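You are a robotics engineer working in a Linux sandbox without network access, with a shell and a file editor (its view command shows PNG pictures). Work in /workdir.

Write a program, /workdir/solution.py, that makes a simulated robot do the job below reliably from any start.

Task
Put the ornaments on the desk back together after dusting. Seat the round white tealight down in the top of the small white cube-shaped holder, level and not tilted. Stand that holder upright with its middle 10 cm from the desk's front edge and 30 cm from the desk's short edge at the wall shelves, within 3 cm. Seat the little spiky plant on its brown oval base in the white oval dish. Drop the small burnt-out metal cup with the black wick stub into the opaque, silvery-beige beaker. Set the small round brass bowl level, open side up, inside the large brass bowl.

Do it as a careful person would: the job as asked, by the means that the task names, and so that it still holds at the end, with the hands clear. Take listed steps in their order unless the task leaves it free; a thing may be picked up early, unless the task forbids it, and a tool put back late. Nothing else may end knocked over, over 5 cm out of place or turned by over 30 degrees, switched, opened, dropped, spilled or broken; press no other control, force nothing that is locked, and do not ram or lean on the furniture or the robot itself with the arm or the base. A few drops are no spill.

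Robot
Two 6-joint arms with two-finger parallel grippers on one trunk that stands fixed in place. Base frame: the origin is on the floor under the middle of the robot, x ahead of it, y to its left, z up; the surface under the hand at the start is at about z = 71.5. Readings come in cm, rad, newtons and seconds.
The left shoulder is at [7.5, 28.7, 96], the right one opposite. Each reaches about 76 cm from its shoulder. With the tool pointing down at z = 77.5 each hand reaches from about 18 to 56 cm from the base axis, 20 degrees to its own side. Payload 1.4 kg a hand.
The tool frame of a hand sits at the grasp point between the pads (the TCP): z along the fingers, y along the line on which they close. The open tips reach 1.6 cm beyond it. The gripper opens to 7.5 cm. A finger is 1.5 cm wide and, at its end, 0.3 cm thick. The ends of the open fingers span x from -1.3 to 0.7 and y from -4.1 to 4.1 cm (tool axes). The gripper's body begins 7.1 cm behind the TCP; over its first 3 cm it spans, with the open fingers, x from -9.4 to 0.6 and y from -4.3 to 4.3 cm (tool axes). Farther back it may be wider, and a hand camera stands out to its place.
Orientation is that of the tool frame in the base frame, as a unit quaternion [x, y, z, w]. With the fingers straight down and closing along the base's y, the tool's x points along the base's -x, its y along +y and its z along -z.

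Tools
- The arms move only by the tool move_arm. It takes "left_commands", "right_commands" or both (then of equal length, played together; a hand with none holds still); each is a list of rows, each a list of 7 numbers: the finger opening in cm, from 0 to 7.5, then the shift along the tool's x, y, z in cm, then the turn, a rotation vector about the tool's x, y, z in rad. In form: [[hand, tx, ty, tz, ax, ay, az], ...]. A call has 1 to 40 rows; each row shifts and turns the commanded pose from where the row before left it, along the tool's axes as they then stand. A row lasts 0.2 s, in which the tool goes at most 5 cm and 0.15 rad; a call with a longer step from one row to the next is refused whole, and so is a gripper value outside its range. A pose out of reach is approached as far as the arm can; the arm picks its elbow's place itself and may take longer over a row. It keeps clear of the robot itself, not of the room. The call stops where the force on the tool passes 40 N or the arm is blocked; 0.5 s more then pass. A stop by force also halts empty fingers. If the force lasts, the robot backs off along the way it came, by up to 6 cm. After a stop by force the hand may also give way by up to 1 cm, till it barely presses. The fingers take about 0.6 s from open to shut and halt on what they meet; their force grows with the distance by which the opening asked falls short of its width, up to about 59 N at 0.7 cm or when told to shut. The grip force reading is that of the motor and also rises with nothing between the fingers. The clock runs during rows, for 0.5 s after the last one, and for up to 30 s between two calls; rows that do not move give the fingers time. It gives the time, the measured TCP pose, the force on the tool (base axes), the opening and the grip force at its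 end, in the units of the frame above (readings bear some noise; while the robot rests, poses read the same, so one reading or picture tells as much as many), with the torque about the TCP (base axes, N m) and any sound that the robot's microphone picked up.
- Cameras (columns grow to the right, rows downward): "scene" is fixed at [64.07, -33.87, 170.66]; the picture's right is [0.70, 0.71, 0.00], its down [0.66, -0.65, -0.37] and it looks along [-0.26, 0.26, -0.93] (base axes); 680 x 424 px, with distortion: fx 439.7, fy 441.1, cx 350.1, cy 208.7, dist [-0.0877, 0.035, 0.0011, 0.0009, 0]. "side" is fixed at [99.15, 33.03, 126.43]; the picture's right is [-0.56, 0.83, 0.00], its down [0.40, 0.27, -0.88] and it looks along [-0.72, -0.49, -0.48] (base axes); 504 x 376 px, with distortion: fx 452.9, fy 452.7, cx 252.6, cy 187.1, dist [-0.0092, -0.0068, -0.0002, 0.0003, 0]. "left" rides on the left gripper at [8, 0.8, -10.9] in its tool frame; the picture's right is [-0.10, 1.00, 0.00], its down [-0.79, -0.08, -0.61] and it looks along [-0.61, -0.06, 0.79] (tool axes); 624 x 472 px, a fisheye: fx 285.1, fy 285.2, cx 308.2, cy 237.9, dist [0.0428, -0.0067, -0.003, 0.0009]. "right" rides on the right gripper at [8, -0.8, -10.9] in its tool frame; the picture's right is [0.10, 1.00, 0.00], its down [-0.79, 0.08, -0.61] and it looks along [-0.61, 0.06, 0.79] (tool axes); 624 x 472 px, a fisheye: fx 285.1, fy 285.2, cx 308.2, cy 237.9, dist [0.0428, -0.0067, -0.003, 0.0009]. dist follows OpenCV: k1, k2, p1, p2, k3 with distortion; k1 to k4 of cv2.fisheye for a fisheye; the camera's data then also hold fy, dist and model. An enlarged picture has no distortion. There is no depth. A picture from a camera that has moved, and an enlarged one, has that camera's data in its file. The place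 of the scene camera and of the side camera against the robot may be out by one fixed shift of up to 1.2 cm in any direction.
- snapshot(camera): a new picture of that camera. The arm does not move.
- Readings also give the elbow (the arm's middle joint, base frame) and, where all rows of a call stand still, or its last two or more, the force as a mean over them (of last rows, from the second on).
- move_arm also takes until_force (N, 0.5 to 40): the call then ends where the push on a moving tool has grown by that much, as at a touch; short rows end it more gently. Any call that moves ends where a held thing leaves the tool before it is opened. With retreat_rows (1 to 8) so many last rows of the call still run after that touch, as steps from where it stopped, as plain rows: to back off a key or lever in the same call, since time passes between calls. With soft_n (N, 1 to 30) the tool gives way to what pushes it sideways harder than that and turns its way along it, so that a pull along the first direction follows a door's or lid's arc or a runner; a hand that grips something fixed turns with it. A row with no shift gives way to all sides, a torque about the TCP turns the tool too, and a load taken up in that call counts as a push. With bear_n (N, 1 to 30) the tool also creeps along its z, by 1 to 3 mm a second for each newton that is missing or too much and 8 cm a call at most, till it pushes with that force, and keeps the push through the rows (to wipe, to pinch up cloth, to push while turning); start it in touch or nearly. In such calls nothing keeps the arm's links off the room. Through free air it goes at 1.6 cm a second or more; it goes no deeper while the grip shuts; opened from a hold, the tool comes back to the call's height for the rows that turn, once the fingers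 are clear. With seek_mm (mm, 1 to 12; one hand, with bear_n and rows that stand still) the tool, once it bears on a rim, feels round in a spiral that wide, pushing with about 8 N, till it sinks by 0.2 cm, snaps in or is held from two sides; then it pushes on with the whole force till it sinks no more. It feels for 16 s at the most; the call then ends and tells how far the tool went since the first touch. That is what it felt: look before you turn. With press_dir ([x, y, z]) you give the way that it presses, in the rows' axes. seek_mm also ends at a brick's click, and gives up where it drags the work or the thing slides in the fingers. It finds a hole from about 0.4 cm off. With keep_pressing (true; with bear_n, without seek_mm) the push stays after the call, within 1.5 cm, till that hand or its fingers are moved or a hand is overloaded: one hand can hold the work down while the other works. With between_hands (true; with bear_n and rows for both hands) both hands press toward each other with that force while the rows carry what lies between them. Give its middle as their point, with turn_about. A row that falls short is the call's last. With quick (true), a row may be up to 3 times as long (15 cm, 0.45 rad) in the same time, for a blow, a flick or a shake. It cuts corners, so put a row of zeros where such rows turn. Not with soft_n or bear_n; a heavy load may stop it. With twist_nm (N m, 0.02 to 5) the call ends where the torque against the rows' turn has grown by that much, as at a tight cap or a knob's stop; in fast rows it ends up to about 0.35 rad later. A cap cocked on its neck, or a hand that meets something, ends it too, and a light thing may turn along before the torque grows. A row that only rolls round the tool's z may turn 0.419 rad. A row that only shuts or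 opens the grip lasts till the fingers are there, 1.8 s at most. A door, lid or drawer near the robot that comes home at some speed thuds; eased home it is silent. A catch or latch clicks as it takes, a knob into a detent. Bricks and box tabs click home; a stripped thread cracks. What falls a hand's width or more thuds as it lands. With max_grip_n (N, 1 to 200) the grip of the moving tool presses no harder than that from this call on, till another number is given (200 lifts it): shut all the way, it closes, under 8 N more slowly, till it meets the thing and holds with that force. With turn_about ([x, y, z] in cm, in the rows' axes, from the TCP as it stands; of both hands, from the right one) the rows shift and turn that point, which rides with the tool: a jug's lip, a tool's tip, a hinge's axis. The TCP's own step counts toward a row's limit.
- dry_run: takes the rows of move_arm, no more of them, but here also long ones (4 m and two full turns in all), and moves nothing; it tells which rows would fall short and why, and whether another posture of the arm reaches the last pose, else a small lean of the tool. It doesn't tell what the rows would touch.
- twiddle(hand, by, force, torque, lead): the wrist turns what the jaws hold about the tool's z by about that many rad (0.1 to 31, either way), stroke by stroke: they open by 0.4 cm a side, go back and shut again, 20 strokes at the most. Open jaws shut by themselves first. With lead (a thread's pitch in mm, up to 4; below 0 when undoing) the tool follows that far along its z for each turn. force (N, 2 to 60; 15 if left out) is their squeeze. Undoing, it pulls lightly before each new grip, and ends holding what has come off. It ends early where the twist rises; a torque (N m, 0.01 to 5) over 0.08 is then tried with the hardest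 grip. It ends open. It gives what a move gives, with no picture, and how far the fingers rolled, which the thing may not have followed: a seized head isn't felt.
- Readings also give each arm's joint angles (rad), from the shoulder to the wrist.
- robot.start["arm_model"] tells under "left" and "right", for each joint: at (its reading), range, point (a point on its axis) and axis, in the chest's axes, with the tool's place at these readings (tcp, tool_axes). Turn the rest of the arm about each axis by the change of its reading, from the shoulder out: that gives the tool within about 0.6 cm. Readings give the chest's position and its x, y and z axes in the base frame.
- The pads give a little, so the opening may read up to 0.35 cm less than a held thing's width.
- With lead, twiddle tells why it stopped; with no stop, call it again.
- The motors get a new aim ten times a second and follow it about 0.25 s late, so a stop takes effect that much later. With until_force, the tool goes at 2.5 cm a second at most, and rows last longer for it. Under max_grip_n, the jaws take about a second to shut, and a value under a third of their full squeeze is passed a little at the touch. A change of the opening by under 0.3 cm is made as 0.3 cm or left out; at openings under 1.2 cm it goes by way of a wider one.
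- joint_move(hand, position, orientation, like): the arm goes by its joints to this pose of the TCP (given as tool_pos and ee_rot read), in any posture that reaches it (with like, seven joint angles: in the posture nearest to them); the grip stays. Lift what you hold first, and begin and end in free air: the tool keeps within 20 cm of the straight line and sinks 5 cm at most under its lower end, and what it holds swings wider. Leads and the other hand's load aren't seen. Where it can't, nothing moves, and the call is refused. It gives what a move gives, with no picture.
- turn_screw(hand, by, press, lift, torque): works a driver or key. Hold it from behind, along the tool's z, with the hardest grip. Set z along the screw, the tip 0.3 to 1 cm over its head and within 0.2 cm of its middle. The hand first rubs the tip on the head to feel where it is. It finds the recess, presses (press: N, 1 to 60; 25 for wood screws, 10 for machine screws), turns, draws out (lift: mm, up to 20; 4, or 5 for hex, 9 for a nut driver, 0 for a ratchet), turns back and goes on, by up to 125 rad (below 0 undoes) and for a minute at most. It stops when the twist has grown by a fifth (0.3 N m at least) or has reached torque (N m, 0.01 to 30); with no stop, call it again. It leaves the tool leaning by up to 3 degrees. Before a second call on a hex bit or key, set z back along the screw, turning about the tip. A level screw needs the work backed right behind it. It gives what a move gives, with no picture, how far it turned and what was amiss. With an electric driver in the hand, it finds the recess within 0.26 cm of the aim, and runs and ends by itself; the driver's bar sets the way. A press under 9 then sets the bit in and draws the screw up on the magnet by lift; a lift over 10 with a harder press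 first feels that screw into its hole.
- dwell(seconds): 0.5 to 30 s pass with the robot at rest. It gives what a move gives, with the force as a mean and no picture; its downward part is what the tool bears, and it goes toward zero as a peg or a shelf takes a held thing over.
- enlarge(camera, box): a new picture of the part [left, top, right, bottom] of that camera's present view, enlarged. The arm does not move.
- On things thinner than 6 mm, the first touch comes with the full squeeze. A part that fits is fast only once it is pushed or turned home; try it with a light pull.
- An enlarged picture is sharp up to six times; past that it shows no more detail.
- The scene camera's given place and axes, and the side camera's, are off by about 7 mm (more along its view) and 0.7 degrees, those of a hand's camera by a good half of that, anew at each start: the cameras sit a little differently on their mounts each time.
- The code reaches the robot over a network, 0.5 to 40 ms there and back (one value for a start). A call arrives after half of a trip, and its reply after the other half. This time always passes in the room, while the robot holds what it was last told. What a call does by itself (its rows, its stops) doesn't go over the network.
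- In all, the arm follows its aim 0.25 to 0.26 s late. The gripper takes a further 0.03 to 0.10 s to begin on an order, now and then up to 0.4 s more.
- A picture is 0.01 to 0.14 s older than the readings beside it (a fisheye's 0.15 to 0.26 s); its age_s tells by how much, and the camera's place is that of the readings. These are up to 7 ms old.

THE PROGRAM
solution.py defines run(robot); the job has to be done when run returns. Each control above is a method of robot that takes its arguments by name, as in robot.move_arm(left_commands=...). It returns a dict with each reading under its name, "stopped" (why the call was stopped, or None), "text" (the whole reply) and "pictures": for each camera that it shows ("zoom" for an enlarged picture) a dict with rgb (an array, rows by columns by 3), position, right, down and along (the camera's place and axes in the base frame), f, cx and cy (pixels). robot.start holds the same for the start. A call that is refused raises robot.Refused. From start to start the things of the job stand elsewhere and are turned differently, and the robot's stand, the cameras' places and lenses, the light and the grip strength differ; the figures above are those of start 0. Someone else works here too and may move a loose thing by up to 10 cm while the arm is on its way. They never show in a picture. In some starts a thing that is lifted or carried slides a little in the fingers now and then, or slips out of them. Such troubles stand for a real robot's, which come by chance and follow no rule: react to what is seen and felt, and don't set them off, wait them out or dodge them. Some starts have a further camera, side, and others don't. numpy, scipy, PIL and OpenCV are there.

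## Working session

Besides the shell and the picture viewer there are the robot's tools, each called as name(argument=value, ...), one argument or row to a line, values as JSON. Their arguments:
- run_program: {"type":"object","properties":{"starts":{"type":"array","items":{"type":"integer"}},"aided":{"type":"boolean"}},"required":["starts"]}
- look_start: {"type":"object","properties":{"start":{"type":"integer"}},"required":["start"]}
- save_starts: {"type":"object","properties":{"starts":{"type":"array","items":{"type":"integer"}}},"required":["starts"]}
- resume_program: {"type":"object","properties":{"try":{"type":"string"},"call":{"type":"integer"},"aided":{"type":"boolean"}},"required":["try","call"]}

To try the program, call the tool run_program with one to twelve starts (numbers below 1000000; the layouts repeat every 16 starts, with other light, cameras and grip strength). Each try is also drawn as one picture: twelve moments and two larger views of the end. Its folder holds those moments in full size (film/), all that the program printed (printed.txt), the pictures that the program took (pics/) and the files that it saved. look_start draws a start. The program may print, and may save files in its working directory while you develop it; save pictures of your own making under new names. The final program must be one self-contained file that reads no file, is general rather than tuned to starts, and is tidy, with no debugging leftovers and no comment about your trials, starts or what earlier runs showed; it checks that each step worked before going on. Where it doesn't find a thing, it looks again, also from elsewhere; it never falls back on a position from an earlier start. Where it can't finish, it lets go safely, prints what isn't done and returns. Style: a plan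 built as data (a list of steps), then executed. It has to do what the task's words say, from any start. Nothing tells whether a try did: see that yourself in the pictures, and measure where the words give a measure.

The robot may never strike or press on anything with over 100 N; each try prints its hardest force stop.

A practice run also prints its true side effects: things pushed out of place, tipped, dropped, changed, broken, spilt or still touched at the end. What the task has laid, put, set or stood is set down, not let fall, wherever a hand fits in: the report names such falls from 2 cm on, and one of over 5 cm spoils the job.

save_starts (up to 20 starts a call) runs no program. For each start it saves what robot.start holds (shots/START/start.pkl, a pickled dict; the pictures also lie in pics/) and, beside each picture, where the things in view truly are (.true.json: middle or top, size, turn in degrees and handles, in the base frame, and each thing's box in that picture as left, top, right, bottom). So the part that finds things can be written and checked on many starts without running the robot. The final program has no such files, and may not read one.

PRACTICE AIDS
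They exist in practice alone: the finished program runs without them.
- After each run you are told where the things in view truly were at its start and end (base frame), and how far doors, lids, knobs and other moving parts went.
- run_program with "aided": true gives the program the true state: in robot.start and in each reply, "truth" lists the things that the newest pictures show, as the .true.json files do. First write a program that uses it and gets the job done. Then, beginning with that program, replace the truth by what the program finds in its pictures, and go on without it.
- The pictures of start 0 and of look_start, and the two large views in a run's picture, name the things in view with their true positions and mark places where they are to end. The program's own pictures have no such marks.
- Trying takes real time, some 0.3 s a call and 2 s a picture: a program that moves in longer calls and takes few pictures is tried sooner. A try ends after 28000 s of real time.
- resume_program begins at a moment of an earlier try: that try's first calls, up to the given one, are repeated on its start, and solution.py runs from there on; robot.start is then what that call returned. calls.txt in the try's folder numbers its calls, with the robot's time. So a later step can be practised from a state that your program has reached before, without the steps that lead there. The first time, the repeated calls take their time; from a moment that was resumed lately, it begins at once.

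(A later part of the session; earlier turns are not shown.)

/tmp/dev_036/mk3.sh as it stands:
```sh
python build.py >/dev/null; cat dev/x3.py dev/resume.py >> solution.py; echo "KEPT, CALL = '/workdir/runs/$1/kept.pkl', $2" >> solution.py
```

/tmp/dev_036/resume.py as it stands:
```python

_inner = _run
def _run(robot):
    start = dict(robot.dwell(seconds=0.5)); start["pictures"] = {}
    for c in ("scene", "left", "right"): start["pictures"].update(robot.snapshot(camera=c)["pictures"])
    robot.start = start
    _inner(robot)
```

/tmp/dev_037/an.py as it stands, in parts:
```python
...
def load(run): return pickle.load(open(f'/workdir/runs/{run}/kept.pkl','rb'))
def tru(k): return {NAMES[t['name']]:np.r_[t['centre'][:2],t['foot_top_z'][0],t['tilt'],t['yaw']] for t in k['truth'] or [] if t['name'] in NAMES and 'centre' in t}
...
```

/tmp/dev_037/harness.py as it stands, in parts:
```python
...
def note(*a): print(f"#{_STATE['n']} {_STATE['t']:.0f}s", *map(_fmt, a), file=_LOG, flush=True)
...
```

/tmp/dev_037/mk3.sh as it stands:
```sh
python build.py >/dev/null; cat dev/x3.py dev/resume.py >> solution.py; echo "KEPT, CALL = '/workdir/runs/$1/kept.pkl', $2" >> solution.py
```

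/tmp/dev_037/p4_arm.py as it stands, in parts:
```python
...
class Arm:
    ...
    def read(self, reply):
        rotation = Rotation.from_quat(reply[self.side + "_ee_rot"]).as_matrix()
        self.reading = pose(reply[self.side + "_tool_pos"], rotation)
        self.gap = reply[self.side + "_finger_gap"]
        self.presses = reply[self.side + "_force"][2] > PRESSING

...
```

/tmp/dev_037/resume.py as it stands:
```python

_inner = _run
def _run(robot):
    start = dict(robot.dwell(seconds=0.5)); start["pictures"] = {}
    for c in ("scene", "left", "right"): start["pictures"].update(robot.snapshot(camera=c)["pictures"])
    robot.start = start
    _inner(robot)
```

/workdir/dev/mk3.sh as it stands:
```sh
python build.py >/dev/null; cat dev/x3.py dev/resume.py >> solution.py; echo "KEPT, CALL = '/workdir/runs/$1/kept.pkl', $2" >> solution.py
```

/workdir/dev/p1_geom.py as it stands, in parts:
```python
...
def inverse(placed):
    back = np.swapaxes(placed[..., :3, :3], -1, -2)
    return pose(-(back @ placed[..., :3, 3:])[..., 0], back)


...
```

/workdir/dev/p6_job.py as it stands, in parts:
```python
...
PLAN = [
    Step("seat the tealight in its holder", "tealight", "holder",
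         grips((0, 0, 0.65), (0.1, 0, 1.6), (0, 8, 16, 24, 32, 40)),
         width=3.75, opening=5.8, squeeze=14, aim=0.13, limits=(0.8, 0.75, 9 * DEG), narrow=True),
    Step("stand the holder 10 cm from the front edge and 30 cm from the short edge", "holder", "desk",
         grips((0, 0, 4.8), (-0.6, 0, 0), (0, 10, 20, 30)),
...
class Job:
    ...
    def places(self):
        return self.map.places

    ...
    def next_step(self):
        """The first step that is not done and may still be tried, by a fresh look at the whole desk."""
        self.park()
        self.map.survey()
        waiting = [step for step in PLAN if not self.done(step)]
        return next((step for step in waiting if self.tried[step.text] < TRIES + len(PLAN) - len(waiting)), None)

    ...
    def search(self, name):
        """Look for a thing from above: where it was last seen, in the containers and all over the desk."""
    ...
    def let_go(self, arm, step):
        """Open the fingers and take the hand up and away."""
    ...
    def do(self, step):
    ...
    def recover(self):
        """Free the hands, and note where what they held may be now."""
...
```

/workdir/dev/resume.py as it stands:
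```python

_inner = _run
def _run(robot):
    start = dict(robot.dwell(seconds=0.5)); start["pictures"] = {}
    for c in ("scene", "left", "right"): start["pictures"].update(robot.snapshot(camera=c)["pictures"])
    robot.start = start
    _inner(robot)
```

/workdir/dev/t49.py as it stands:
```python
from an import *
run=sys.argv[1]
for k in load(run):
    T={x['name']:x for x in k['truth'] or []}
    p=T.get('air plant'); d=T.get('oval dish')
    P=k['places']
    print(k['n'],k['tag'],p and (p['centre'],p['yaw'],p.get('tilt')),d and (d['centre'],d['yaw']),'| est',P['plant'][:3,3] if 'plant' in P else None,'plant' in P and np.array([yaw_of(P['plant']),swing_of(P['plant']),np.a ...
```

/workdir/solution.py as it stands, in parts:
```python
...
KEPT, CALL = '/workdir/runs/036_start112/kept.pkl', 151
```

```bash
cd /workdir && python dev/t49.py 040_start112 | cut -c1-200; grep -E "^   m|TROUBLE|grip" runs/040_start112/log.txt | head -44 | cut -c1-150
```

```text
6 look ([50.3, 14.4, 83.7], -90.0, 35) ([50.0, 15.0, 74.3], -90.0) | est [49.33 17.58 79.51] [-90.32  37.75  -0.43] (array([49.3 , 14.76, 83.15]), array([-1.  ,  0.05,  0.02]), array([-0.03, -0.16, -0
9 look ([36.5, 21.8, 81.1], -104.0, 34) ([50.0, 15.0, 74.3], -90.0) | est [36.62 24.56 76.73] [-104.77   35.05    0.08] (array([35.89, 21.97, 80.55]), array([-0.95,  0.31,  0.02]), array([-0.07, -0.16
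11 look ([35.9, 22.0, 79.4], -104.0, 34) ([50.0, 15.0, 74.3], -90.0) | est [36.   24.69 75.01] [-104.85   33.62   -0.03] (array([35.31, 22.17, 78.91]), array([-0.95,  0.31,  0.02]), array([-0.07, -0.1
13 look ([36.1, 22.2, 78.0], -104.0, 33) ([50.0, 15.0, 74.3], -90.0) | est [36.14 24.83 73.52] [-104.79   32.25    0.1 ] (array([35.45, 22.39, 77.45]), array([-0.95,  0.31,  0.02]), array([-0.07, -0.1
16 look ([36.7, 24.8, 77.2], -104.0, 0) ([50.0, 15.0, 74.3], -90.0) | est [36.07 24.83 71.  ] [-104.44   -0.9     0.55] (array([35.88, 24.4 , 75.94]), array([-0.95,  0.3 ,  0.01]), array([-0.07, -0.18
29 survey ([36.8, 24.8, 77.2], -103.0, 0) None | est [35.79 24.58 71.5 ] [-103.27    0.      0.  ] None
32 look ([36.8, 24.8, 77.2], -103.0, 0) ([50.0, 15.0, 74.3], -90.0) | est [35.79 24.49 71.5 ] [-103.45    0.      0.  ] (array([35.15, 24.87, 88.78]), array([-0.98,  0.21, -0.03]), array([-0.  , -0.16
34 look ([36.8, 24.8, 77.2], -103.0, 0) ([50.0, 15.0, 74.3], -90.0) | est [35.74 24.46 71.5 ] [-103.47    0.      0.  ] (array([36.11, 24.64, 85.75]), array([-0.97,  0.23, -0.01]), array([-0.02, -0.15
36 look ([36.8, 24.8, 77.2], -103.0, 0) ([50.0, 15.0, 74.3], -90.0) | est [35.72 24.46 71.5 ] [-103.31    0.      0.  ] (array([35.92, 24.49, 82.68]), array([-0.97,  0.23,  0.  ]), array([-0.03, -0.13
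38 look ([36.8, 24.8, 77.2], -103.0, 0) ([50.0, 15.0, 74.3], -90.0) | est [35.71 24.46 71.5 ] [-103.43    0.      0.  ] (array([35.65, 24.5 , 80.13]), array([-0.97,  0.24,  0.  ]), array([-0.03, -0.13
41 look ([36.8, 24.8, 77.2], -103.0, 0) ([50.0, 15.0, 74.3], -90.0) | est [35.77 24.45 71.5 ] [-102.49    0.      0.  ] (array([35.94, 24.61, 76.26]), array([-0.97,  0.23,  0.02]), array([-0.05, -0.14
43 look ([36.8, 24.7, 77.2], -104.0, 0) ([50.0, 15.0, 74.3], -90.0) | est [35.86 24.44 71.5 ] [-102.57    0.      0.  ] (array([35.92, 24.68, 76.07]), array([-0.97,  0.23,  0.02]), array([-0.05, -0.14
45 look ([36.1, 24.2, 78.8], -104.0, 41) ([50.0, 15.0, 74.3], -90.0) | est [35.93 27.39 74.54] [-105.02   39.35   -2.47] (array([35.44, 24.63, 78.51]), array([-0.97,  0.23,  0.04]), array([-0.08, -0.1
48 look ([33.6, 27.8, 79.0], 162.0, 52) ([50.0, 15.0, 74.3], -90.0) | est [36.15 24.89 75.11] [159.1   45.36   6.08] (array([33.46, 26.81, 80.52]), array([ 0.49,  0.87, -0.01]), array([-0.13,  0.06, -
50 look ([32.5, 28.7, 79.5], 152.0, 51) ([50.0, 15.0, 74.3], -90.0) | est [35.28 25.98 75.55] [151.37  46.04   0.4 ] (array([32.36, 27.51, 81.01]), array([0.53, 0.84, 0.1 ]), array([-0.07,  0.16, -0.9
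52 look ([32.8, 28.6, 77.7], 151.0, 52) ([50.0, 15.0, 74.3], -90.0) | est [35.64 25.91 73.79] [150.64  47.28  -0.22] (array([32.58, 27.45, 79.18]), array([0.54, 0.83, 0.11]), array([-0.05,  0.16, -0.9
55 look ([37.1, 26.2, 77.2], 151.0, 0) ([50.0, 15.0, 74.3], -90.0) | est [37.06 25.33 71.33] [150.7   15.95  -1.52] (array([36.4 , 25.31, 77.88]), array([0.55, 0.82, 0.12]), array([-0.08,  0.19, -0.98
68 survey ([37.0, 26.2, 77.2], 151.0, 0) None | est [36.09 25.8  71.5 ] [150.69  -0.    -0.  ] None
71 look ([37.0, 26.2, 77.2], 151.0, 0) ([50.0, 15.0, 74.3], -90.0) | est [36.07 25.74 71.5 ] [151.34  -0.    -0.  ] (array([35.98, 25.83, 88.99]), array([ 0.46,  0.89, -0.03]), array([-0.11,  0.02, -0
73 look ([37.0, 26.2, 77.2], 151.0, 0) ([50.0, 15.0, 74.3], -90.0) | est [36.08 25.69 71.5 ] [151.58   0.    -0.  ] (array([36.46, 25.87, 86.29]), array([ 0.48,  0.88, -0.  ]), array([-0.12,  0.07, -0
75 look ([37.0, 26.2, 77.2], 151.0, 0) ([50.0, 15.0, 74.3], -90.0) | est [36.15 25.66 71.5 ] [151.55   0.    -0.  ] (array([36.41, 25.72, 83.24]), array([ 0.48,  0.88, -0.01]), array([-0.13,  0.07, -0
77 look ([37.0, 26.2, 77.2], 151.0, 0) ([50.0, 15.0, 74.3], -90.0) | est [36.18 25.65 71.5 ] [151.47   0.    -0.  ] (array([36.31, 25.71, 79.96]), array([ 0.48,  0.88, -0.  ]), array([-0.13,  0.06, -0
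80 look ([37.0, 26.2, 77.2], 151.0, 0) ([50.0, 15.0, 74.3], -90.0) | est [36.17 25.64 71.5 ] [151.79   0.    -0.  ] (array([36.21, 25.68, 76.23]), array([ 0.48,  0.88, -0.  ]), array([-0.12,  0.07, -0
82 look ([37.1, 26.2, 77.2], 151.0, 0) ([50.0, 15.0, 74.3], -90.0) | est [36.2  25.65 71.5 ] [152.4   0.   -0. ] (array([36.09, 25.71, 76.05]), array([0.48, 0.88, 0.  ]), array([-0.13,  0.07, -0.99]))
84 look ([36.8, 26.3, 79.3], 151.0, 1) ([50.0, 15.0, 74.3], -90.0) | est [35.78 25.74 73.67] [152.25  -1.23   0.14] (array([35.75, 25.77, 78.17]), array([ 0.48,  0.88, -0.  ]), array([-0.15,  0.08, -0
87 look ([49.9, 14.9, 85.7], -93.0, 44) ([50.0, 15.0, 74.3], -90.0) | est [48.73 18.42 81.58] [-94.11  40.09  -1.97] (array([48.74, 15.2 , 85.26]), array([-1.  ,  0.02, -0.01]), array([ 0.  , -0.13, -
91 look ([38.3, 29.1, 81.3], 77.0, 45) ([50.0, 15.0, 74.3], -90.0) | est [36.64 25.11 76.83] [76.57 40.78  1.17] (array([37.5 , 28.28, 80.43]), array([ 0.97, -0.23, -0.06]), array([-0.04,  0.1 , -0.99
93 look ([38.1, 30.3, 79.7], 77.0, 45) ([50.0, 15.0, 74.3], -90.0) | est [36.33 26.22 75.36] [75.92 39.67  0.76] (array([37.16, 29.34, 78.96]), array([ 0.97, -0.23, -0.05]), array([-0.03,  0.11, -0.99
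95 look ([38.2, 30.5, 77.8], 76.0, 45) ([50.0, 15.0, 74.3], -90.0) | est [36.46 26.32 73.41] [74.73 38.71 -0.18] (array([37.24, 29.41, 77.04]), array([ 0.97, -0.24, -0.04]), array([-0.01,  0.11, -0.99
98 look ([37.5, 28.6, 78.0], 76.0, 31) ([50.0, 15.0, 74.3], -90.0) | est [36.25 24.64 71.29] [70.67 32.43 -5.5 ] (array([36.61, 27.79, 76.45]), array([ 0.97, -0.23, -0.04]), array([ 0.  ,  0.16, -0.99
101 look ([36.4, 24.4, 77.4], 70.0, 6) ([50.0, 15.0, 74.3], -90.0) | est [35.99 23.63 68.77] [74.07  1.48 -5.59] (array([35.51, 24.28, 75.03]), array([ 0.97, -0.23, -0.04]), array([-0.  ,  0.14, -0.99
114 survey ([37.0, 24.3, 77.2], 67.0, 0) None | est [35.97 23.88 71.5 ] [66.68  0.   -0.  ] None
117 look ([37.0, 24.3, 77.2], 67.0, 0) ([50.0, 15.0, 74.3], -90.0) | est [36.06 23.87 71.5 ] [67.68  0.   -0.  ] (array([35.74, 23.41, 88.5 ]), array([-0.93,  0.37, -0.01]), array([ 0.18,  0.43, -0.88
119 look ([37.0, 24.3, 77.2], 67.0, 0) ([50.0, 15.0, 74.3], -90.0) | est [36.09 23.87 71.5 ] [67.82  0.   -0.  ] (array([36.03, 23.43, 85.87]), array([-0.93,  0.37, -0.  ]), array([ 0.19,  0.46, -0.87
121 look ([37.0, 24.3, 77.2], 67.0, 0) ([50.0, 15.0, 74.3], -90.0) | est [36.11 23.82 71.5 ] [67.68  0.   -0.  ] (array([36.05, 23.37, 82.87]), array([-0.93,  0.37,  0.  ]), array([ 0.19,  0.47, -0.86
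123 look ([37.0, 24.3, 77.2], 67.0, 0) ([50.0, 15.0, 74.3], -90.0) | est [36.09 23.81 71.5 ] [68.06  0.   -0.  ] (array([35.82, 23.4 , 80.05]), array([-0.93,  0.37,  0.  ]), array([ 0.18,  0.47, -0.87
126 look ([37.0, 24.3, 77.2], 67.0, 0) ([50.0, 15.0, 74.3], -90.0) | est [36.04 23.81 71.5 ] [67.  0.  0.] (array([35.77, 23.28, 75.74]), array([-0.92,  0.39, -0.  ]), array([ 0.2 ,  0.47, -0.86]))
128 look ([36.9, 24.3, 77.3], 67.0, 0) ([50.0, 15.0, 74.3], -90.0) | est [36.05 23.78 71.5 ] [64.  0.  0.] (array([35.72, 23.35, 75.63]), array([-0.92,  0.39, -0.  ]), array([ 0.2 ,  0.47, -0.86]))
130 look ([36.3, 24.3, 79.5], 67.0, 2) ([50.0, 15.0, 74.3], -90.0) | est [35.22 23.65 73.57] [64.54  4.55  0.83] (array([35.09, 23.41, 77.79]), array([-0.92,  0.39,  0.02]), array([ 0.18,  0.47, -0.86
133 look ([49.9, 14.9, 86.9], -88.0, 4) ([50.0, 15.0, 74.3], -90.0) | est [48.81 14.65 81.27] [-89.53   2.     0.14] (array([48.86, 15.14, 85.46]), array([1.  , 0.05, 0.01]), array([ 0.04, -0.56, -0.8
135 look ([50.3, 15.2, 84.5], -88.0, 6) ([50.0, 15.0, 74.3], -90.0) | est [49.23 14.81 78.73] [-89.72  -0.28  -0.44] (array([49.31, 15.46, 82.9 ]), array([1.  , 0.04, 0.01]), array([ 0.03, -0.6 , -0.8
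137 look ([50.3, 15.2, 81.5], -89.0, 6) ([50.0, 15.0, 74.3], -90.0) | est [49.26 14.95 75.75] [-90.33  -0.11  -0.75] (array([49.36, 15.59, 79.92]), array([1.  , 0.03, 0.01]), array([ 0.03, -0.6 , -0.8
140 look ([50.2, 15.3, 79.4], -89.0, 7) ([50.0, 15.0, 74.3], -90.0) | est [49.19 14.91 73.57] [-90.23  -0.14  -0.56] (array([49.27, 15.55, 77.75]), array([1.  , 0.03, 0.01]), array([ 0.03, -0.6 , -0.8
142 look ([50.0, 15.0, 79.2], -89.0, 6) ([50.0, 15.0, 74.3], -90.0) | est [48.93 14.66 73.42] [-90.24  -0.18  -0.97] (array([49.04, 15.31, 77.6 ]), array([1.  , 0.03, 0.01]), array([ 0.02, -0.6 , -0.8
144 look ([50.3, 14.7, 78.2], -88.0, 7) ([50.0, 15.0, 74.3], -90.0) | est [49.35 14.38 72.35] [-89.45  -0.54   0.23] (array([49.36, 15.05, 76.52]), array([1.  , 0.05, 0.03]), array([ 0.05, -0.6 , -0.8
150 look ([50.4, 14.5, 77.8], -86.0, 0) ([50.0, 15.0, 74.3], -90.0) | est [49.35 14.38 72.1 ] [-89.45  -0.54   0.23] (array([49.89, 18.26, 89.58]), array([-1.  ,  0.05, -0.04]), array([ 0.05,  0.2 , -
151 down ([50.4, 14.5, 77.8], -86.0, 0) ([50.0, 15.0, 74.3], -90.0) | est [49.35 14.38 72.1 ] [-89.45  -0.54   0.23] (array([49.89, 18.26, 89.58]), array([-1.  ,  0.05, -0.04]), array([ 0.05,  0.2 , -
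#6 245s TROUBLE the plant hangs on end and has to be stood up on the desk
   m7 l n=3 g=0.0 d=[0. 0. 0.] pos=[50.28, 14.61, 82.66] F=[-6.0, 0.6, 0.6] gap=5.58 gf=25.0   
   m8 l n=18 g=0.0 d=[-5.38 15.05  2.32] pos=[36.47, 22.15, 80.08] F=[0.5, -0.8, 0.7] gap=5.58 gf=25.0   
   m10 l n=5 g=0.0 d=[-0.41  0.67  1.7 ] pos=[35.91, 22.34, 78.38] F=[0.2, -1.0, 1.9] gap=5.58 gf=24.4   
   m12 l n=9 g=0.0 d=[-0.59  0.03  2.11] pos=[36.06, 22.62, 76.9] F=[0.2, -0.5, 5.0] gap=5.58 gf=25.2   
   m14 l n=1 g=0.0 d=[0. 0. 0.] pos=[36.0, 22.45, 76.86] F=[1.1, -0.8, 4.9] gap=5.62 gf=8.7   
   m15 l n=10 g=0.0 d=[-2.68  0.11  0.68] pos=[36.48, 24.75, 75.49] F=[-3.2, -1.5, 2.9] gap=5.58 gf=3.9   
   m17 l n=1 g=6.9 d=[0. 0. 0.] pos=[36.66, 25.02, 75.43] F=[-1.4, -2.1, 2.3] gap=6.88 gf=0.0   
   m18 l n=14 g=6.9 d=[  2.25   0.04 -12.3 ] pos=[36.25, 24.85, 86.98] F=[0.8, 0.7, -1.8] gap=6.88 gf=0.1   
   m19 l n=17 g=6.9 d=[-16.43  27.8  -13.  ] pos=[17.91, 51.71, 99.31] F=[-1.0, -2.9, -1.7] gap=6.88 gf=0.0   
#29 272s grip left [-0.06 -0.    4.61] yaw -0 tilt 172.0 7.75
#29 272s grip left [-0.06 -0.    4.61] yaw -0 tilt 172.0 7.75
   m30 l n=1 g=7.5 d=[0. 0. 0.] pos=[17.93, 51.76, 99.33] F=[-0.7, -1.3, -1.1] gap=7.49 gf=0.0   
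   m31 l n=17 g=7.5 d=[ 16.99 -27.16  12.27] pos=[36.26, 25.12, 88.64] F=[-2.3, 1.3, 0.3] gap=7.49 gf=0.0   
   m33 l n=7 g=7.5 d=[-0.27 -0.66  3.01] pos=[37.18, 24.87, 85.63] F=[-2.0, 0.3, 0.6] gap=7.49 gf=0.0   
   m35 l n=7 g=7.5 d=[-0.24  0.33  2.99] pos=[36.94, 24.72, 82.6] F=[0.7, 0.4, 2.4] gap=7.49 gf=0.0   
   m37 l n=6 g=7.5 d=[-0.33  0.18  2.55] pos=[36.62, 24.72, 80.03] F=[0.2, -0.5, 1.6] gap=7.49 gf=0.0   
   m39 l n=7 g=7.5 d=[-0.43 -0.05  2.97] pos=[36.59, 24.84, 77.04] F=[0.3, -0.1, 1.9] gap=7.49 gf=0.0   
   m40 l n=5 g=7.5 d=[-0.06 -0.12  1.04] pos=[36.7, 24.78, 76.02] F=[0.6, 0.9, 1.5] gap=7.49 gf=0.1   
   m42 l n=1 g=0.0 d=[0. 0. 0.] pos=[36.66, 24.9, 75.81] F=[-0.8, -0.4, 1.5] gap=5.54 gf=29.0   
   m44 l n=9 g=0.0 d=[ 0.44  0.06 -2.97] pos=[36.07, 24.79, 78.18] F=[-0.6, 0.1, -2.6] gap=5.62 gf=24.9   
#45 304s TROUBLE the plant hangs on end and has to be stood up on the desk
   m46 l n=3 g=0.0 d=[0. 0. 0.] pos=[36.09, 24.79, 78.19] F=[0.3, 0.3, -3.6] gap=5.62 gf=25.6   
   m47 l n=25 g=0.0 d=[ 1.15  2.99 -1.92] pos=[34.15, 27.36, 80.6] F=[3.1, -0.5, -0.9] gap=5.58 gf=28.9   
   m49 l n=6 g=0.0 d=[ 1.26  0.05 -0.2 ] pos=[33.07, 28.09, 81.08] F=[3.4, -0.1, -1.6] gap=5.58 gf=28.6   
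   m51 l n=9 g=0.0 d=[-0.32 -0.25  2.14] pos=[33.31, 28.02, 79.26] F=[0.5, 0.7, 0.7] gap=5.58 gf=28.3   
   m53 l n=1 g=0.0 d=[0. 0. 0.] pos=[33.27, 28.02, 79.26] F=[-0.4, 1.8, 2.3] gap=5.62 gf=9.0   
   m54 l n=18 g=0.0 d=[-5.6   0.2   0.92] pos=[37.26, 25.73, 77.94] F=[-2.6, 1.2, 3.6] gap=5.58 gf=3.5   
   m56 l n=1 g=6.9 d=[0. 0. 0.] pos=[37.21, 25.77, 77.98] F=[0.9, 0.5, 0.0] gap=6.88 gf=0.0   
   m57 l n=13 g=6.9 d=[  1.99   0.95 -11.27] pos=[37.16, 25.22, 88.23] F=[0.3, 1.2, -1.3] gap=6.88 gf=0.0   
   m58 l n=23 g=6.9 d=[13.72 27.07 -7.05] pos=[17.61, 51.56, 99.0] F=[-0.8, -2.2, -1.8] gap=6.88 gf=0.0   
#68 335s grip left [-0.06 -0.    4.61] yaw -0 tilt 172.0 7.65
#68 335s grip left [-0.06 -0.    4.61] yaw -0 tilt 172.0 7.65
   m69 l n=1 g=7.5 d=[0. 0. 0.] pos=[17.68, 51.6, 99.01] F=[-0.4, -0.6, -1.0] gap=7.49 gf=0.0   
   m70 l n=22 g=7.5 d=[ -9.92 -27.18   9.36] pos=[36.94, 26.26, 89.12] F=[-3.2, 1.5, -0.9] gap=7.49 gf=0.0   
   m72 l n=7 g=7.5 d=[-0.53  0.02  2.96] pos=[37.36, 26.31, 86.46] F=[0.4, -0.7, 1.5] gap=7.49 gf=0.1   
   m74 l n=7 g=7.5 d=[-0.23 -0.33  3.  ] pos=[37.12, 26.23, 83.35] F=[0.2, 0.5, 0.3] gap=7.49 gf=0.0   
   m76 l n=7 g=7.5 d=[-0.33 -0.15  3.11] pos=[37.08, 26.25, 80.13] F=[-0.2, -0.6, 1.2] gap=7.49 gf=0.1   
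   m78 l n=7 g=7.5 d=[-0.41 -0.07  2.97] pos=[36.9, 26.25, 77.06] F=[0.4, 0.1, 1.4] gap=7.49 gf=0.1   
   m79 l n=4 g=7.5 d=[-0.24 -0.02  0.75] pos=[36.94, 26.23, 76.37] F=[-0.4, 0.3, 1.8] gap=7.49 gf=0.1   
   m81 l n=1 g=0.0 d=[0. 0. 0.] pos=[36.85, 26.32, 76.12] F=[3.8, -1.5, 0.0] gap=5.54 gf=28.6   
   m83 l n=9 g=0.0 d=[ 0.44  0.01 -2.97] pos=[36.48, 26.36, 78.25] F=[1.2, -0.1, -2.7] gap=5.54 gf=29.3   
   m85 l n=11 g=0.0 d=[ 0.99 -0.01 -5.92] pos=[36.47, 26.17, 84.4] F=[1.8, 0.5, -2.7] gap=5.62 gf=25.6   
   m86 l n=27 g=0.0 d=[ -5.33 -13.17  -1.26] pos=[49.73, 14.89, 84.93] F=[0.6, 0.4, 0.0] gap=5.58 gf=28.6   
```

```bash
cd /workdir && cat > dev/t50.py <<'EOF'
from an import *
import re
rows=[]
for d in sorted(glob.glob('runs/0*')):
    run=os.path.basename(d)
    if not os.path.exists(d+'/kept.pkl'): continue
    try: K=load(run)
    except Exception: continue
    log=open(d+'/log.txt').read() if os.path.exists(d+'/log.txt') else ''
    cur=None
    for i,k in enumerate(K):
        a=k.get('arm')
        if not(a and 'plant' in a['load']):
            if cur: rows.append(cur)
            cur=None; continue
        t=tru(k).get('plant') if k['truth'] else None
        if cur is None:
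            if i==0 or not K[i-1]['arm']: continue
            g=inverse(K[i-1]['places']['plant'])@K[i-1]['arm']['tool']
            m=re.search(r'm%d \w n=1 g=0.0.*gap=(\S+) gf=(\S+)'%(K[i-1]['n']-1),log)
            cur=dict(run=run,side=a['side'],fam='F180' if g[0,0]>0 else 'F0',tcp=g[:3,3],tilt=np.degrees(np.arcsin(g[0,2])),yaw=np.degrees(np.arcsin(g[0,1])),lean=np.degrees(np.arcsin(g[2,1])),grip=m and m.groups(),tl=[],gaps=[])
        if t is not None: cur['tl'].append(int(t[3])); cur['gaps'].append(a['gap'])
    if cur: rows.append(cur)
for r in rows:
    if r['tl'] and (max(r['tl'])>20 or r['fam']=='F0' or r['run'][:3] in('036','040')): print(r['run'],r['side'][0],r['fam'],r['tcp'],round(r['tilt']),round(r['yaw']),round(r['lean']),r['grip'],r['tl'][:7],r['gaps'][:3])
print(Counter((r['fam'],max(r['tl'])>20) for r in rows if r['tl']))
EOF
python dev/t50.py
```

```text
008_start12 l F0 [-0.64  0.06  4.65] 30 0 0 ('5.54', '25.8') [1, 3, 4, 4] [5.54, 5.54, 5.54]
009_start15 l F0 [-0.53 -0.09  4.09] 39 -2 0 ('5.55', '24.5') [1, 4, 4, 3] [5.55, 5.55, 5.55]
009_start8 l F0 [-0.76 -0.02  4.19] 30 3 0 ('5.55', '25.0') [2, 4, 4, 4] [5.53, 5.53, 5.53]
010_start20 l F0 [-0.52 -0.05  4.44] 30 4 0 ('5.56', '25.4') [1, 4, 4, 4, 4] [5.56, 5.56, 5.56]
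010_start28 l F0 [-0.98  0.07  4.36] 30 1 1 ('5.54', '26.1') [2, 3, 3, 3, 3] [5.54, 5.54, 5.54]
010_start40 l F0 [-0.8  -0.08  4.21] 30 5 0 ('5.54', '24.8') [2, 3, 6, 7] [5.53, 5.53, 5.53]
013_start40 l F0 [-0.74 -0.13  4.26] 30 5 0 ('5.54', '25.2') [2, 4, 5, 5, 5, 5] [5.54, 5.54, 5.54]
014_start47 l F0 [-0.46 -0.09  4.07] 38 2 -1 ('5.54', '25.0') [2, 4, 5, 5, 5, 5] [5.54, 5.54, 5.54]
014_start52 l F0 [-0.68  0.02  4.37] 30 2 0 ('5.54', '24.6') [1, 2, 3, 3, 3, 4] [5.54, 5.54, 5.54]
014_start56 l F0 [-0.74  0.03  4.23] 30 0 0 ('5.54', '24.7') [2, 3, 5, 6, 6, 4] [5.54, 5.54, 5.54]
016_start60 l F0 [-0.79  0.08  4.21] 29 1 0 ('5.54', '25.4') [1, 5, 9, 11, 6] [5.62, 5.62, 5.62]
016_start60 l F0 [-0.58  0.    4.2 ] 38 2 1 ('5.54', '24.3') [2, 3, 4, 5, 7, 7] [5.54, 5.54, 5.54]
017_start68 l F0 [-0.65 -0.07  4.4 ] 31 4 0 ('5.56', '25.6') [2, 4, 4, 4, 4, 5] [5.56, 5.56, 5.56]
017_start72 l F0 [-0.77 -0.02  4.27] 30 2 0 ('5.54', '25.1') [2, 2, 3, 3, 3, 3] [5.54, 5.54, 5.54]
018_start76 l F0 [-0.77 -0.01  4.24] 30 3 1 ('5.54', '26.4') [2, 3, 4, 4, 4, 6] [5.54, 5.54, 5.54]
018_start79 l F0 [-0.66 -0.05  4.19] 38 0 0 ('5.56', '24.9') [2, 4, 5, 5, 5, 5, 4] [5.56, 5.56, 5.56]
018_start82 l F180 [0.02 0.01 4.69] 8 -1 -2 ('5.58', '25.1') [1, 55, 54, 53, 46, 46] [5.58, 5.56, 5.54]
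018_start84 l F0 [-0.73  0.01  4.33] 30 3 0 ('5.54', '26.0') [46, 47, 46, 46, 45, 45, 45] [5.64, 5.61, 5.61]
020_start84 l F0 [-0.09 -0.1   4.47] 30 4 0 ('5.54', '25.2') [45, 38, 38, 38, 36, 30, 28] [5.64, 5.61, 5.61]
021_start84 l F0 [-0.45 -0.08  4.35] 30 4 0 ('5.58', '25.4') [1, 1] [5.58, 5.58]
022_start84 l F0 [-0.36  0.07  3.35] 39 -1 0 ('5.48', '56.8') [1, 1] [5.48, 5.48]
023_start84 l F0 [ 0.03 -0.15  4.43] 30 6 0 ('5.48', '56.9') [1, 1] [5.48, 5.48]
024_start84 l F0 [-0.84  0.17  4.29] 30 -4 0 ('5.54', '25.6') [1, 1] [5.54, 5.58]
025_start84 l F0 [-0.01 -0.11  4.4 ] 30 5 0 ('5.54', '25.1') [1, 2] [5.54, 5.54]
027_start82 l F180 [-1.01 -0.31  5.24] 60 11 -5 None [54, 54, 54, 49, 46, 16, 15] [5.54, 5.54, 5.54]
028_start84 l F0 [-0.83  0.01  4.35] 34 3 0 None [4, 4, 4, 4, 4] [5.54, 5.54, 5.54]
031_start1012 l F0 [-0.8  -0.04  4.25] 30 4 0 ('5.57', '24.6') [1, 6, 6, 6, 6, 6] [5.57, 5.57, 5.57]
031_start1016 l F0 [-0.81  0.09  4.38] 30 -1 0 ('5.58', '25.1') [2, 2, 2, 2, 2, 2] [5.58, 5.58, 5.58]
031_start79 l F0 [-0.64 -0.07  4.28] 30 3 0 ('5.56', '25.0') [2, 3, 4, 5, 5, 5, 5] [5.56, 5.56, 5.56]
031_start88 l F0 [-0.78 -0.03  4.31] 30 3 0 ('5.54', '24.7') [2, 3, 4, 5, 4, 5, 5] [5.54, 5.54, 5.54]
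031_start91 l F180 [-0.1   0.05  4.54] 8 -1 0 ('5.54', '24.7') [49, 48, 48, 48, 48, 46] [5.62, 5.62, 5.62]
031_start92 l F0 [-0.84 -0.02  4.31] 30 2 0 ('5.56', '25.9') [2, 3, 7, 8, 8, 7] [5.56, 5.56, 5.56]
034_start91 l F180 [-0.46 -0.07  5.09] 54 4 -2 None [3, 5, 5, 5, 4, 21, 21] [5.54, 5.54, 5.54]
035_start100 l F0 [-0.75 -0.06  4.25] 30 3 0 ('5.56', '26.8') [1, 4, 4, 4, 4, 4] [5.56, 5.56, 5.56]
035_start104 l F0 [-0.61  0.03  4.45] 30 2 0 ('5.57', '24.0') [2, 4, 6, 7, 7, 7] [5.57, 5.57, 5.57]
035_start95 l F0 [-0.61 -0.01  4.13] 38 1 0 ('5.54', '25.0') [1, 7, 6, 6, 6, 6, 6] [5.54, 5.54, 5.54]
036_start105 l F180 [-0.26  0.05  4.51] 8 1 1 ('5.52', '24.8') [1, 2, 2, 2, 1] [5.52, 5.52, 5.52]
036_start106 l F180 [-0.24  0.04  4.47] 8 -1 0 ('5.54', '26.4') [42, 42, 42, 42, 42, 42, 18] [5.66, 5.66, 5.66]
036_start107 l F180 [-0.02  0.02  4.56] 8 -2 0 ('5.55', '24.5') [1, 1, 1, 1, 1, 0] [5.55, 5.55, 5.55]
036_start108 l F0 [-0.9   0.01  4.19] 30 3 0 ('5.54', '26.3') [2, 3, 4, 4, 4, 4] [5.54, 5.54, 5.54]
036_start109 l F180 [-0.17 -0.01  4.4 ] 7 1 0 ('5.52', '25.7') [1, 1, 2, 1, 1, 0] [5.52, 5.52, 5.52]
036_start110 l F180 [-0.2   0.01  4.53] 9 -3 -1 ('5.54', '26.8') [1, 6, 5, 4, 4, 3, 3] [5.54, 5.54, 5.54]
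036_start111 l F0 [-0.48  0.05  4.33] 38 -2 0 ('5.6', '25.1') [2, 7, 7, 7, 7, 7] [5.6, 5.6, 5.6]
036_start112 l F180 [ 0.04 -0.12  4.44] 8 -2 1 ('5.51', '29.0') [1, 35, 35, 34, 34, 34, 34] [5.51, 5.58, 5.58]
036_start114 l F180 [0.01 0.01 4.58] 7 0 -1 ('5.56', '24.5') [1, 4, 4, 3, 3, 1] [5.56, 5.56, 5.56]
036_start115 l F180 [-0.15  0.04  4.59] 8 -2 0 ('5.57', '25.2') [1, 2, 2, 2, 2, 1] [5.57, 5.57, 5.57]
036_start120 l F0 [-0.84 -0.06  4.39] 30 4 0 ('5.57', '24.9') [2, 4, 5, 5, 5, 1] [5.55, 5.55, 5.55]
038_start82 l F180 [-0.62 -0.29  5.12] 57 11 -5 None [54, 54, 54, 55, 54, 53, 53] [5.54, 5.54, 5.54]
039_start82 l F180 [-0.21 -0.27  4.8 ] 53 13 -4 None [54, 54, 53, 54] [5.54, 5.54, 5.54]
040_start112 l F180 [ 0.   -0.06  4.6 ] 47 -3 -1 None [34, 34, 33, 0] [5.58, 5.58, 5.58]
040_start112 l F180 [-0.24  0.01  4.57] 8 -1 1 ('5.54', '29.0') [41, 52, 51, 52, 0] [5.62, 5.58, 5.58]
040_start112 l F180 [ 0.13 -0.    4.55] 8 -1 0 ('5.54', '28.6') [1, 44, 45, 45, 45, 31, 6] [5.54, 5.58, 5.54]
040_start112 l F0 [-0.54  0.1   4.13] 31 -3 0 ('5.54', '28.4') [2, 4, 6, 6, 7, 6, 7] [5.51, 5.51, 5.51]
Counter({('F180', False): 73, ('F0', False): 34, ('F180', True): 11, ('F0', True): 2})
```

```bash
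cd /workdir && cat > dev/x5.py <<'EOF'

def _run(robot):
    job = Job(robot); K = pickle.load(open(KEPT, "rb")); k = [k for k in K if k["n"] <= CALL][-1]
    step = PLAN[2]; job.step = step; m = job.map; m.places = dict(k["places"]); m.last_seen = dict(m.places)
    m.contents = {"tealight": inverse(m.places["holder"]) @ m.places["tealight"]}
    m.fixed_pose = K[0]["camera"]
    for arm in job.arms:
        if not arm.parked: arm.opening = 7.5; job.let_go(arm, step)
    for i in range(4):
        try:
            if job.next_step() is not step: break
            job.do(step)
        except Trouble as trouble:
            print("Setback", trouble); note("TROUBLE", trouble); job.recover()
        else: break
EOF
sed 's/x3/x5/' dev/mk3.sh > dev/mk5.sh; bash dev/mk5.sh 031_start91 120; tail -3 runs/032_start91/log.txt | cut -c1-200
```

```text
   m39 l n=8 g=0.0 d=[-0.44 -0.35  2.85] pos=[38.62, 30.95, 76.1] F=[-4.1, 0.4, 1.4] gap=5.16 gf=25.7   
   m40 l n=1 g=7.5 d=[0. 0. 0.] pos=[38.62, 30.95, 76.09] F=[-3.2, -0.4, 1.4] gap=7.46 gf=0.1   
#41 241s real 102.96 cpu 5.86
```

resume_program(
  try="032_start91",
  call=162,
  aided=true,
)

```text
start 91: the program ran to its end; ended at 315 s after 54 calls; force stops 0; side effects: none; picture: runs/041_start91/film.png
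truly, at the start (base frame, cm): tealight middle [37.7, 6.6, 72.3], turned 36.0 degrees; tealight holder top [39.4, -0.9, 75.3], turned 63.0 degrees; tealight holder middle [39.4, -0.9, 74.5], turned 63.0 degrees; air plant middle [38.1, 30.1, 77.2], turned -115.0 degrees; white dish top [55.0, 20.0, 72.1], turned -90.0 degrees; spent tealight middle [36.1, -9.3, 72.3], turned 79.0 degrees; candle glass middle [50.1, -4.0, 76.2], turned 91.0 degrees; small metal bowl middle [42.5, -24.0, 74.2], turned -90.0 degrees; metal bowl top [63.0, -24.0, 71.9], turned -90.0 degrees; oval dish middle [55.0, 20.0, 74.3], turned -90.0 degrees; large metal bowl middle [63.0, -24.0, 75.2], turned -90.0 degrees
truly, at the end (base frame, cm): tealight middle [44.4, 9.5, 76.1], turned -115.0 degrees; tealight holder top [44.4, 9.4, 75.3], turned 120.0 degrees; tealight holder middle [44.4, 9.4, 74.5], turned 120.0 degrees; desk top [76.5, -35.0, 71.5], turned -90.0 degrees; air plant middle [55.2, 19.6, 77.8], turned -89.0 degrees; spent tealight middle [36.1, -9.3, 72.3], turned 79.0 degrees; candle glass middle [50.1, -4.0, 76.2], turned 91.0 degrees; small metal bowl middle [42.5, -24.0, 74.2], turned -90.0 degrees; metal bowl top [63.0, -24.0, 71.9], turned -90.0 degrees; oval dish middle [55.0, 20.0, 74.3], turned -90.0 degrees; dumbbell middle [73.0, 30.0, 74.1], turned -6.0 degrees; dumbbell middle [74.0, 20.0, 74.1], turned 5.0 degrees; massage ball middle [71.0, 7.0, 75.2], turned -90.0 degrees; ball tray middle [71.0, 3.0, 73.0], turned -90.0 degrees; massage ball middle [71.0, -1.0, 75.2], turned -90.0 degrees; resistance tube grip middle [79.8, 9.6, 72.8], turned -90.0 degrees
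truly, parts that move: timer dial turns from 0 (shut) to 270 (open) degrees: 0 at the start, 0 to 0 on the way, 0 at the end
```

```bash
cd /workdir && python dev/t49.py 041_start91 | cut -c1-125 | head -12; grep -E "resting|TROUBLE|grip" runs/041_start91/log.txt | cut -c1-150
```

```text
15 survey ([38.4, 30.1, 77.2], -115.0, 0) None | est [37.12 31.45 71.5 ] [-115.02    0.      0.  ] None
18 look ([38.4, 30.1, 77.2], -115.0, 0) ([55.0, 20.0, 74.3], -90.0) | est [37.18 31.39 71.5 ] [-114.87    0.      0.  ] (arra
20 look ([38.4, 30.1, 77.2], -115.0, 0) ([55.0, 20.0, 74.3], -90.0) | est [37.17 31.42 71.5 ] [-115.3    0.     0. ] (array([
22 look ([38.4, 30.1, 77.2], -115.0, 0) ([55.0, 20.0, 74.3], -90.0) | est [37.14 31.48 71.5 ] [-115.28    0.      0.  ] (arra
24 look ([38.4, 30.1, 77.2], -115.0, 0) ([55.0, 20.0, 74.3], -90.0) | est [37.14 31.52 71.5 ] [-115.41    0.      0.  ] (arra
27 look ([38.4, 30.1, 77.2], -115.0, 0) ([55.0, 20.0, 74.3], -90.0) | est [37.16 31.47 71.5 ] [-115.4    0.     0. ] (array([
29 look ([38.8, 29.8, 77.3], -116.0, 0) ([55.0, 20.0, 74.3], -90.0) | est [37.39 31.28 71.5 ] [-115.41    0.      0.  ] (arra
31 look ([38.3, 29.7, 79.3], -116.0, 1) ([55.0, 20.0, 74.3], -90.0) | est [36.93 31.09 73.7 ] [-115.6    -0.68   -1.17] (arra
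34 look ([54.5, 19.7, 87.5], -91.0, 2) ([55.0, 20.0, 74.3], -90.0) | est [53.21 20.99 81.92] [-89.98  -0.68   1.92] (array([5
36 look ([55.0, 19.6, 84.6], -91.0, 1) ([55.0, 20.0, 74.3], -90.0) | est [53.57 20.96 79.  ] [-90.35  -0.4   -0.07] (array([5
38 look ([55.3, 19.7, 81.6], -92.0, 1) ([55.0, 20.0, 74.3], -90.0) | est [53.89 21.06 76.04] [-90.34   0.35  -0.1 ] (array([5
42 look ([55.0, 19.7, 79.4], -92.0, 1) ([55.0, 20.0, 74.3], -90.0) | est [53.68 21.1  73.78] [-90.32   0.7    0.19] (array([5
#15 248s resting [[0.66 0.01] [0.55 0.00] [0.66 0.52] [0.56 0.03]]
#15 248s grip left [-0.06  0.4   4.61] yaw -0 tilt 172.0 8.20
#15 248s grip left [-0.06  0.4   4.61] yaw -0 tilt 172.0 8.20
#54 314s resting [[0.65 0.58] [0.45 0.32] [0.65 0.04] [0.35 0.02]]
```

resume_program(
  try="032_start91",
  call=141,
  aided=true,
)

```text
start 91: the program ran to its end; ended at 282 s after 48 calls; force stops 0; side effects: none; picture: runs/042_start91/film.png
truly, at the start (base frame, cm): tealight middle [37.7, 6.6, 72.3], turned 36.0 degrees; tealight holder top [39.4, -0.9, 75.3], turned 63.0 degrees; tealight holder middle [39.4, -0.9, 74.5], turned 63.0 degrees; air plant middle [38.1, 30.1, 77.2], turned -115.0 degrees; white dish top [55.0, 20.0, 72.1], turned -90.0 degrees; spent tealight middle [36.1, -9.3, 72.3], turned 79.0 degrees; candle glass middle [50.1, -4.0, 76.2], turned 91.0 degrees; small metal bowl middle [42.5, -24.0, 74.2], turned -90.0 degrees; metal bowl top [63.0, -24.0, 71.9], turned -90.0 degrees; oval dish middle [55.0, 20.0, 74.3], turned -90.0 degrees; large metal bowl middle [63.0, -24.0, 75.2], turned -90.0 degrees
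truly, at the end (base frame, cm): tealight middle [44.4, 9.5, 76.1], turned -115.0 degrees; tealight holder top [44.4, 9.4, 75.3], turned 120.0 degrees; tealight holder middle [44.4, 9.4, 74.5], turned 120.0 degrees; desk top [76.5, -35.0, 71.5], turned -90.0 degrees; air plant middle [55.1, 19.8, 77.8], turned -91.0 degrees; spent tealight middle [36.1, -9.3, 72.3], turned 79.0 degrees; candle glass middle [50.1, -4.0, 76.2], turned 91.0 degrees; small metal bowl middle [42.5, -24.0, 74.2], turned -90.0 degrees; metal bowl top [63.0, -24.0, 71.9], turned -90.0 degrees; oval dish middle [55.0, 20.0, 74.3], turned -90.0 degrees; dumbbell middle [73.0, 30.0, 74.1], turned -6.0 degrees; dumbbell middle [74.0, 20.0, 74.1], turned 5.0 degrees; massage ball middle [71.0, 7.0, 75.2], turned -90.0 degrees; ball tray middle [71.0, 3.0, 73.0], turned -90.0 degrees; massage ball middle [71.0, -1.0, 75.2], turned -90.0 degrees; resistance tube grip middle [79.8, 9.6, 72.8], turned -90.0 degrees
truly, parts that move: timer dial turns from 0 (shut) to 270 (open) degrees: 0 at the start, 0 to 0 on the way, 0 at the end
```

```bash
cd /workdir && python dev/t49.py 042_start91 | cut -c1-125 | head -24; grep -E "resting|TROUBLE|grip" runs/042_start91/log.txt | cut -c1-150
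```

```text
15 survey ([38.2, 30.0, 77.2], -118.0, 0) None | est [36.9  31.42 71.5 ] [-117.54    0.      0.  ] None
18 look ([38.2, 30.0, 77.2], -118.0, 0) ([55.0, 20.0, 74.3], -90.0) | est [36.95 31.37 71.5 ] [-117.4    0.     0. ] (array([
20 look ([38.2, 30.0, 77.2], -118.0, 0) ([55.0, 20.0, 74.3], -90.0) | est [36.93 31.38 71.5 ] [-117.93    0.      0.  ] (arra
22 look ([38.2, 30.0, 77.2], -118.0, 0) ([55.0, 20.0, 74.3], -90.0) | est [36.94 31.42 71.5 ] [-117.75    0.      0.  ] (arra
24 look ([38.2, 30.0, 77.2], -118.0, 0) ([55.0, 20.0, 74.3], -90.0) | est [36.93 31.45 71.5 ] [-118.    0.    0.] (array([37.
27 look ([38.2, 30.0, 77.2], -118.0, 0) ([55.0, 20.0, 74.3], -90.0) | est [36.93 31.43 71.5 ] [-117.6    0.     0. ] (array([
29 look ([38.5, 29.8, 77.3], -119.0, 0) ([55.0, 20.0, 74.3], -90.0) | est [37.11 31.28 71.5 ] [-118.14    0.      0.  ] (arra
31 look ([37.9, 29.7, 79.2], -119.0, 1) ([55.0, 20.0, 74.3], -90.0) | est [36.51 31.09 73.56] [-118.23   -0.83   -1.18] (arra
34 look ([54.7, 20.3, 87.5], -91.0, 1) ([55.0, 20.0, 74.3], -90.0) | est [53.38 21.62 81.93] [-89.75  -0.75   1.6 ] (array([5
36 look ([55.2, 19.5, 84.7], -92.0, 1) ([55.0, 20.0, 74.3], -90.0) | est [53.72 20.89 79.12] [-90.53  -0.25  -0.08] (array([5
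38 look ([55.2, 19.5, 81.7], -92.0, 1) ([55.0, 20.0, 74.3], -90.0) | est [53.85 20.92 76.21] [-90.35  -0.04   0.14] (array([5
40 look ([55.2, 19.6, 79.3], -92.0, 1) ([55.0, 20.0, 74.3], -90.0) | est [53.84 20.98 73.82] [-90.19   0.04   0.14] (array([5
42 look ([55.1, 19.7, 77.9], -92.0, 1) ([55.0, 20.0, 74.3], -90.0) | est [53.71 21.12 72.32] [-90.3    0.78   0.12] (array([5
47 look ([55.1, 19.8, 77.8], -91.0, 0) ([55.0, 20.0, 74.3], -90.0) | est [53.71 21.12 72.1 ] [-90.3    0.78   0.12] (array([5
48 down ([55.1, 19.8, 77.8], -91.0, 0) ([55.0, 20.0, 74.3], -90.0) | est [53.71 21.12 72.1 ] [-90.3    0.78   0.12] (array([5
#15 224s resting [[0.67 0.03] [0.55 0.01] [0.67 0.54] [0.57 0.02]]
#15 224s grip left [-0.06  0.4   4.61] yaw -0 tilt 172.0 8.20
#15 224s grip left [-0.06  0.4   4.61] yaw -0 tilt 172.0 8.20
#48 281s resting [[0.63 0.05] [0.33 0.05] [0.63 0.66] [0.47 0.33]]
```

```bash
cd /workdir && bash dev/mk5.sh 018_start82 120; sed -n 140,150p runs/039_start82/calls.txt
```

```text
140 234.9 s move_arm
141 235.0 s snapshot
142 237.6 s move_arm
143 239.2 s move_arm
144 239.2 s snapshot
145 242.6 s move_arm
146 242.6 s snapshot
147 244.3 s move_arm
148 248.9 s move_arm
149 249.8 s move_arm
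150 252.8 s move_arm
```

resume_program(
  try="039_start82",
  call=146,
  aided=true,
)

```text
start 82: the program ran to its end; ended at 623 s after 247 calls; force stops 0; side effects: none; picture: runs/043_start82/film.png
truly, at the start (base frame, cm): tealight middle [42.0, -10.5, 72.3], turned 64.0 degrees; tealight holder top [39.6, -3.7, 75.3], turned 178.0 degrees; tealight holder middle [39.6, -3.7, 74.5], turned 178.0 degrees; desk top [71.5, -35.0, 71.5], turned -90.0 degrees; air plant middle [33.4, 30.6, 77.2], turned 90.0 degrees; white dish top [51.3, 12.9, 72.1], turned 92.0 degrees; spent tealight middle [35.6, -12.5, 72.3], turned -100.0 degrees; candle glass middle [54.1, -3.8, 76.2], turned 7.0 degrees; small metal bowl middle [36.5, -33.0, 74.2], turned 6.0 degrees; metal bowl top [58.0, -24.0, 71.9], turned -90.0 degrees; oval dish middle [51.3, 12.9, 74.3], turned 92.0 degrees; large metal bowl middle [58.0, -24.0, 75.2], turned -90.0 degrees
truly, at the end (base frame, cm): tealight middle [39.3, 9.4, 76.1], turned 76.0 degrees; tealight holder top [39.4, 9.4, 75.3], turned -90.0 degrees; tealight holder middle [39.4, 9.4, 74.5], turned -90.0 degrees; desk top [71.5, -35.0, 71.5], turned -90.0 degrees; air plant middle [32.4, 29.2, 74.4], turned -76.0 degrees; white dish top [51.3, 12.9, 72.1], turned 92.0 degrees; spent tealight middle [35.6, -12.5, 72.3], turned -100.0 degrees; candle glass middle [54.1, -3.8, 76.2], turned 7.0 degrees; small metal bowl middle [36.5, -33.0, 74.2], turned 6.0 degrees; metal bowl top [58.0, -24.0, 71.9], turned -90.0 degrees; large metal bowl middle [58.0, -24.0, 75.2], turned -90.0 degrees; timer dial middle [40.4, -76.6, 75.9], turned to 0.0 degrees (shut 0.0, open 270.0); face cloth middle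 [71.1, -52.1, 71.8], its own corners [[55.6, -36.3, 71.8], [55.3, -66.5, 71.8], [85.7, -67.3, 71.8], [85.9, -37.1, 71.8]], 100% lying open; hourglass middle [73.5, -30.5, 77.7], turned -90.0 degrees; stretch timer middle [40.0, -80.0, 73.3], turned -90.0 degrees; start key middle [38.7, -84.5, 75.1], slid to -0.0 (shut 0.0, open 0.2)
truly, parts that move: timer dial turns from 0 (shut) to 270 (open) degrees: 0 at the start, 0 to 0 on the way, 0 at the end; start key slides from 0 (shut) to 2 (open) mm: -0 at the start, -0 to -0 on the way, -0 at the end; left pedal turns from 0 (shut) to 360 (open) degrees: -0 at the start, -0 to -0 on the way, -0 at the end
Setback the plant is not found
Setback no hand has room and reach for the plant
Setback the plant is not found
Setback the plant is not found
```

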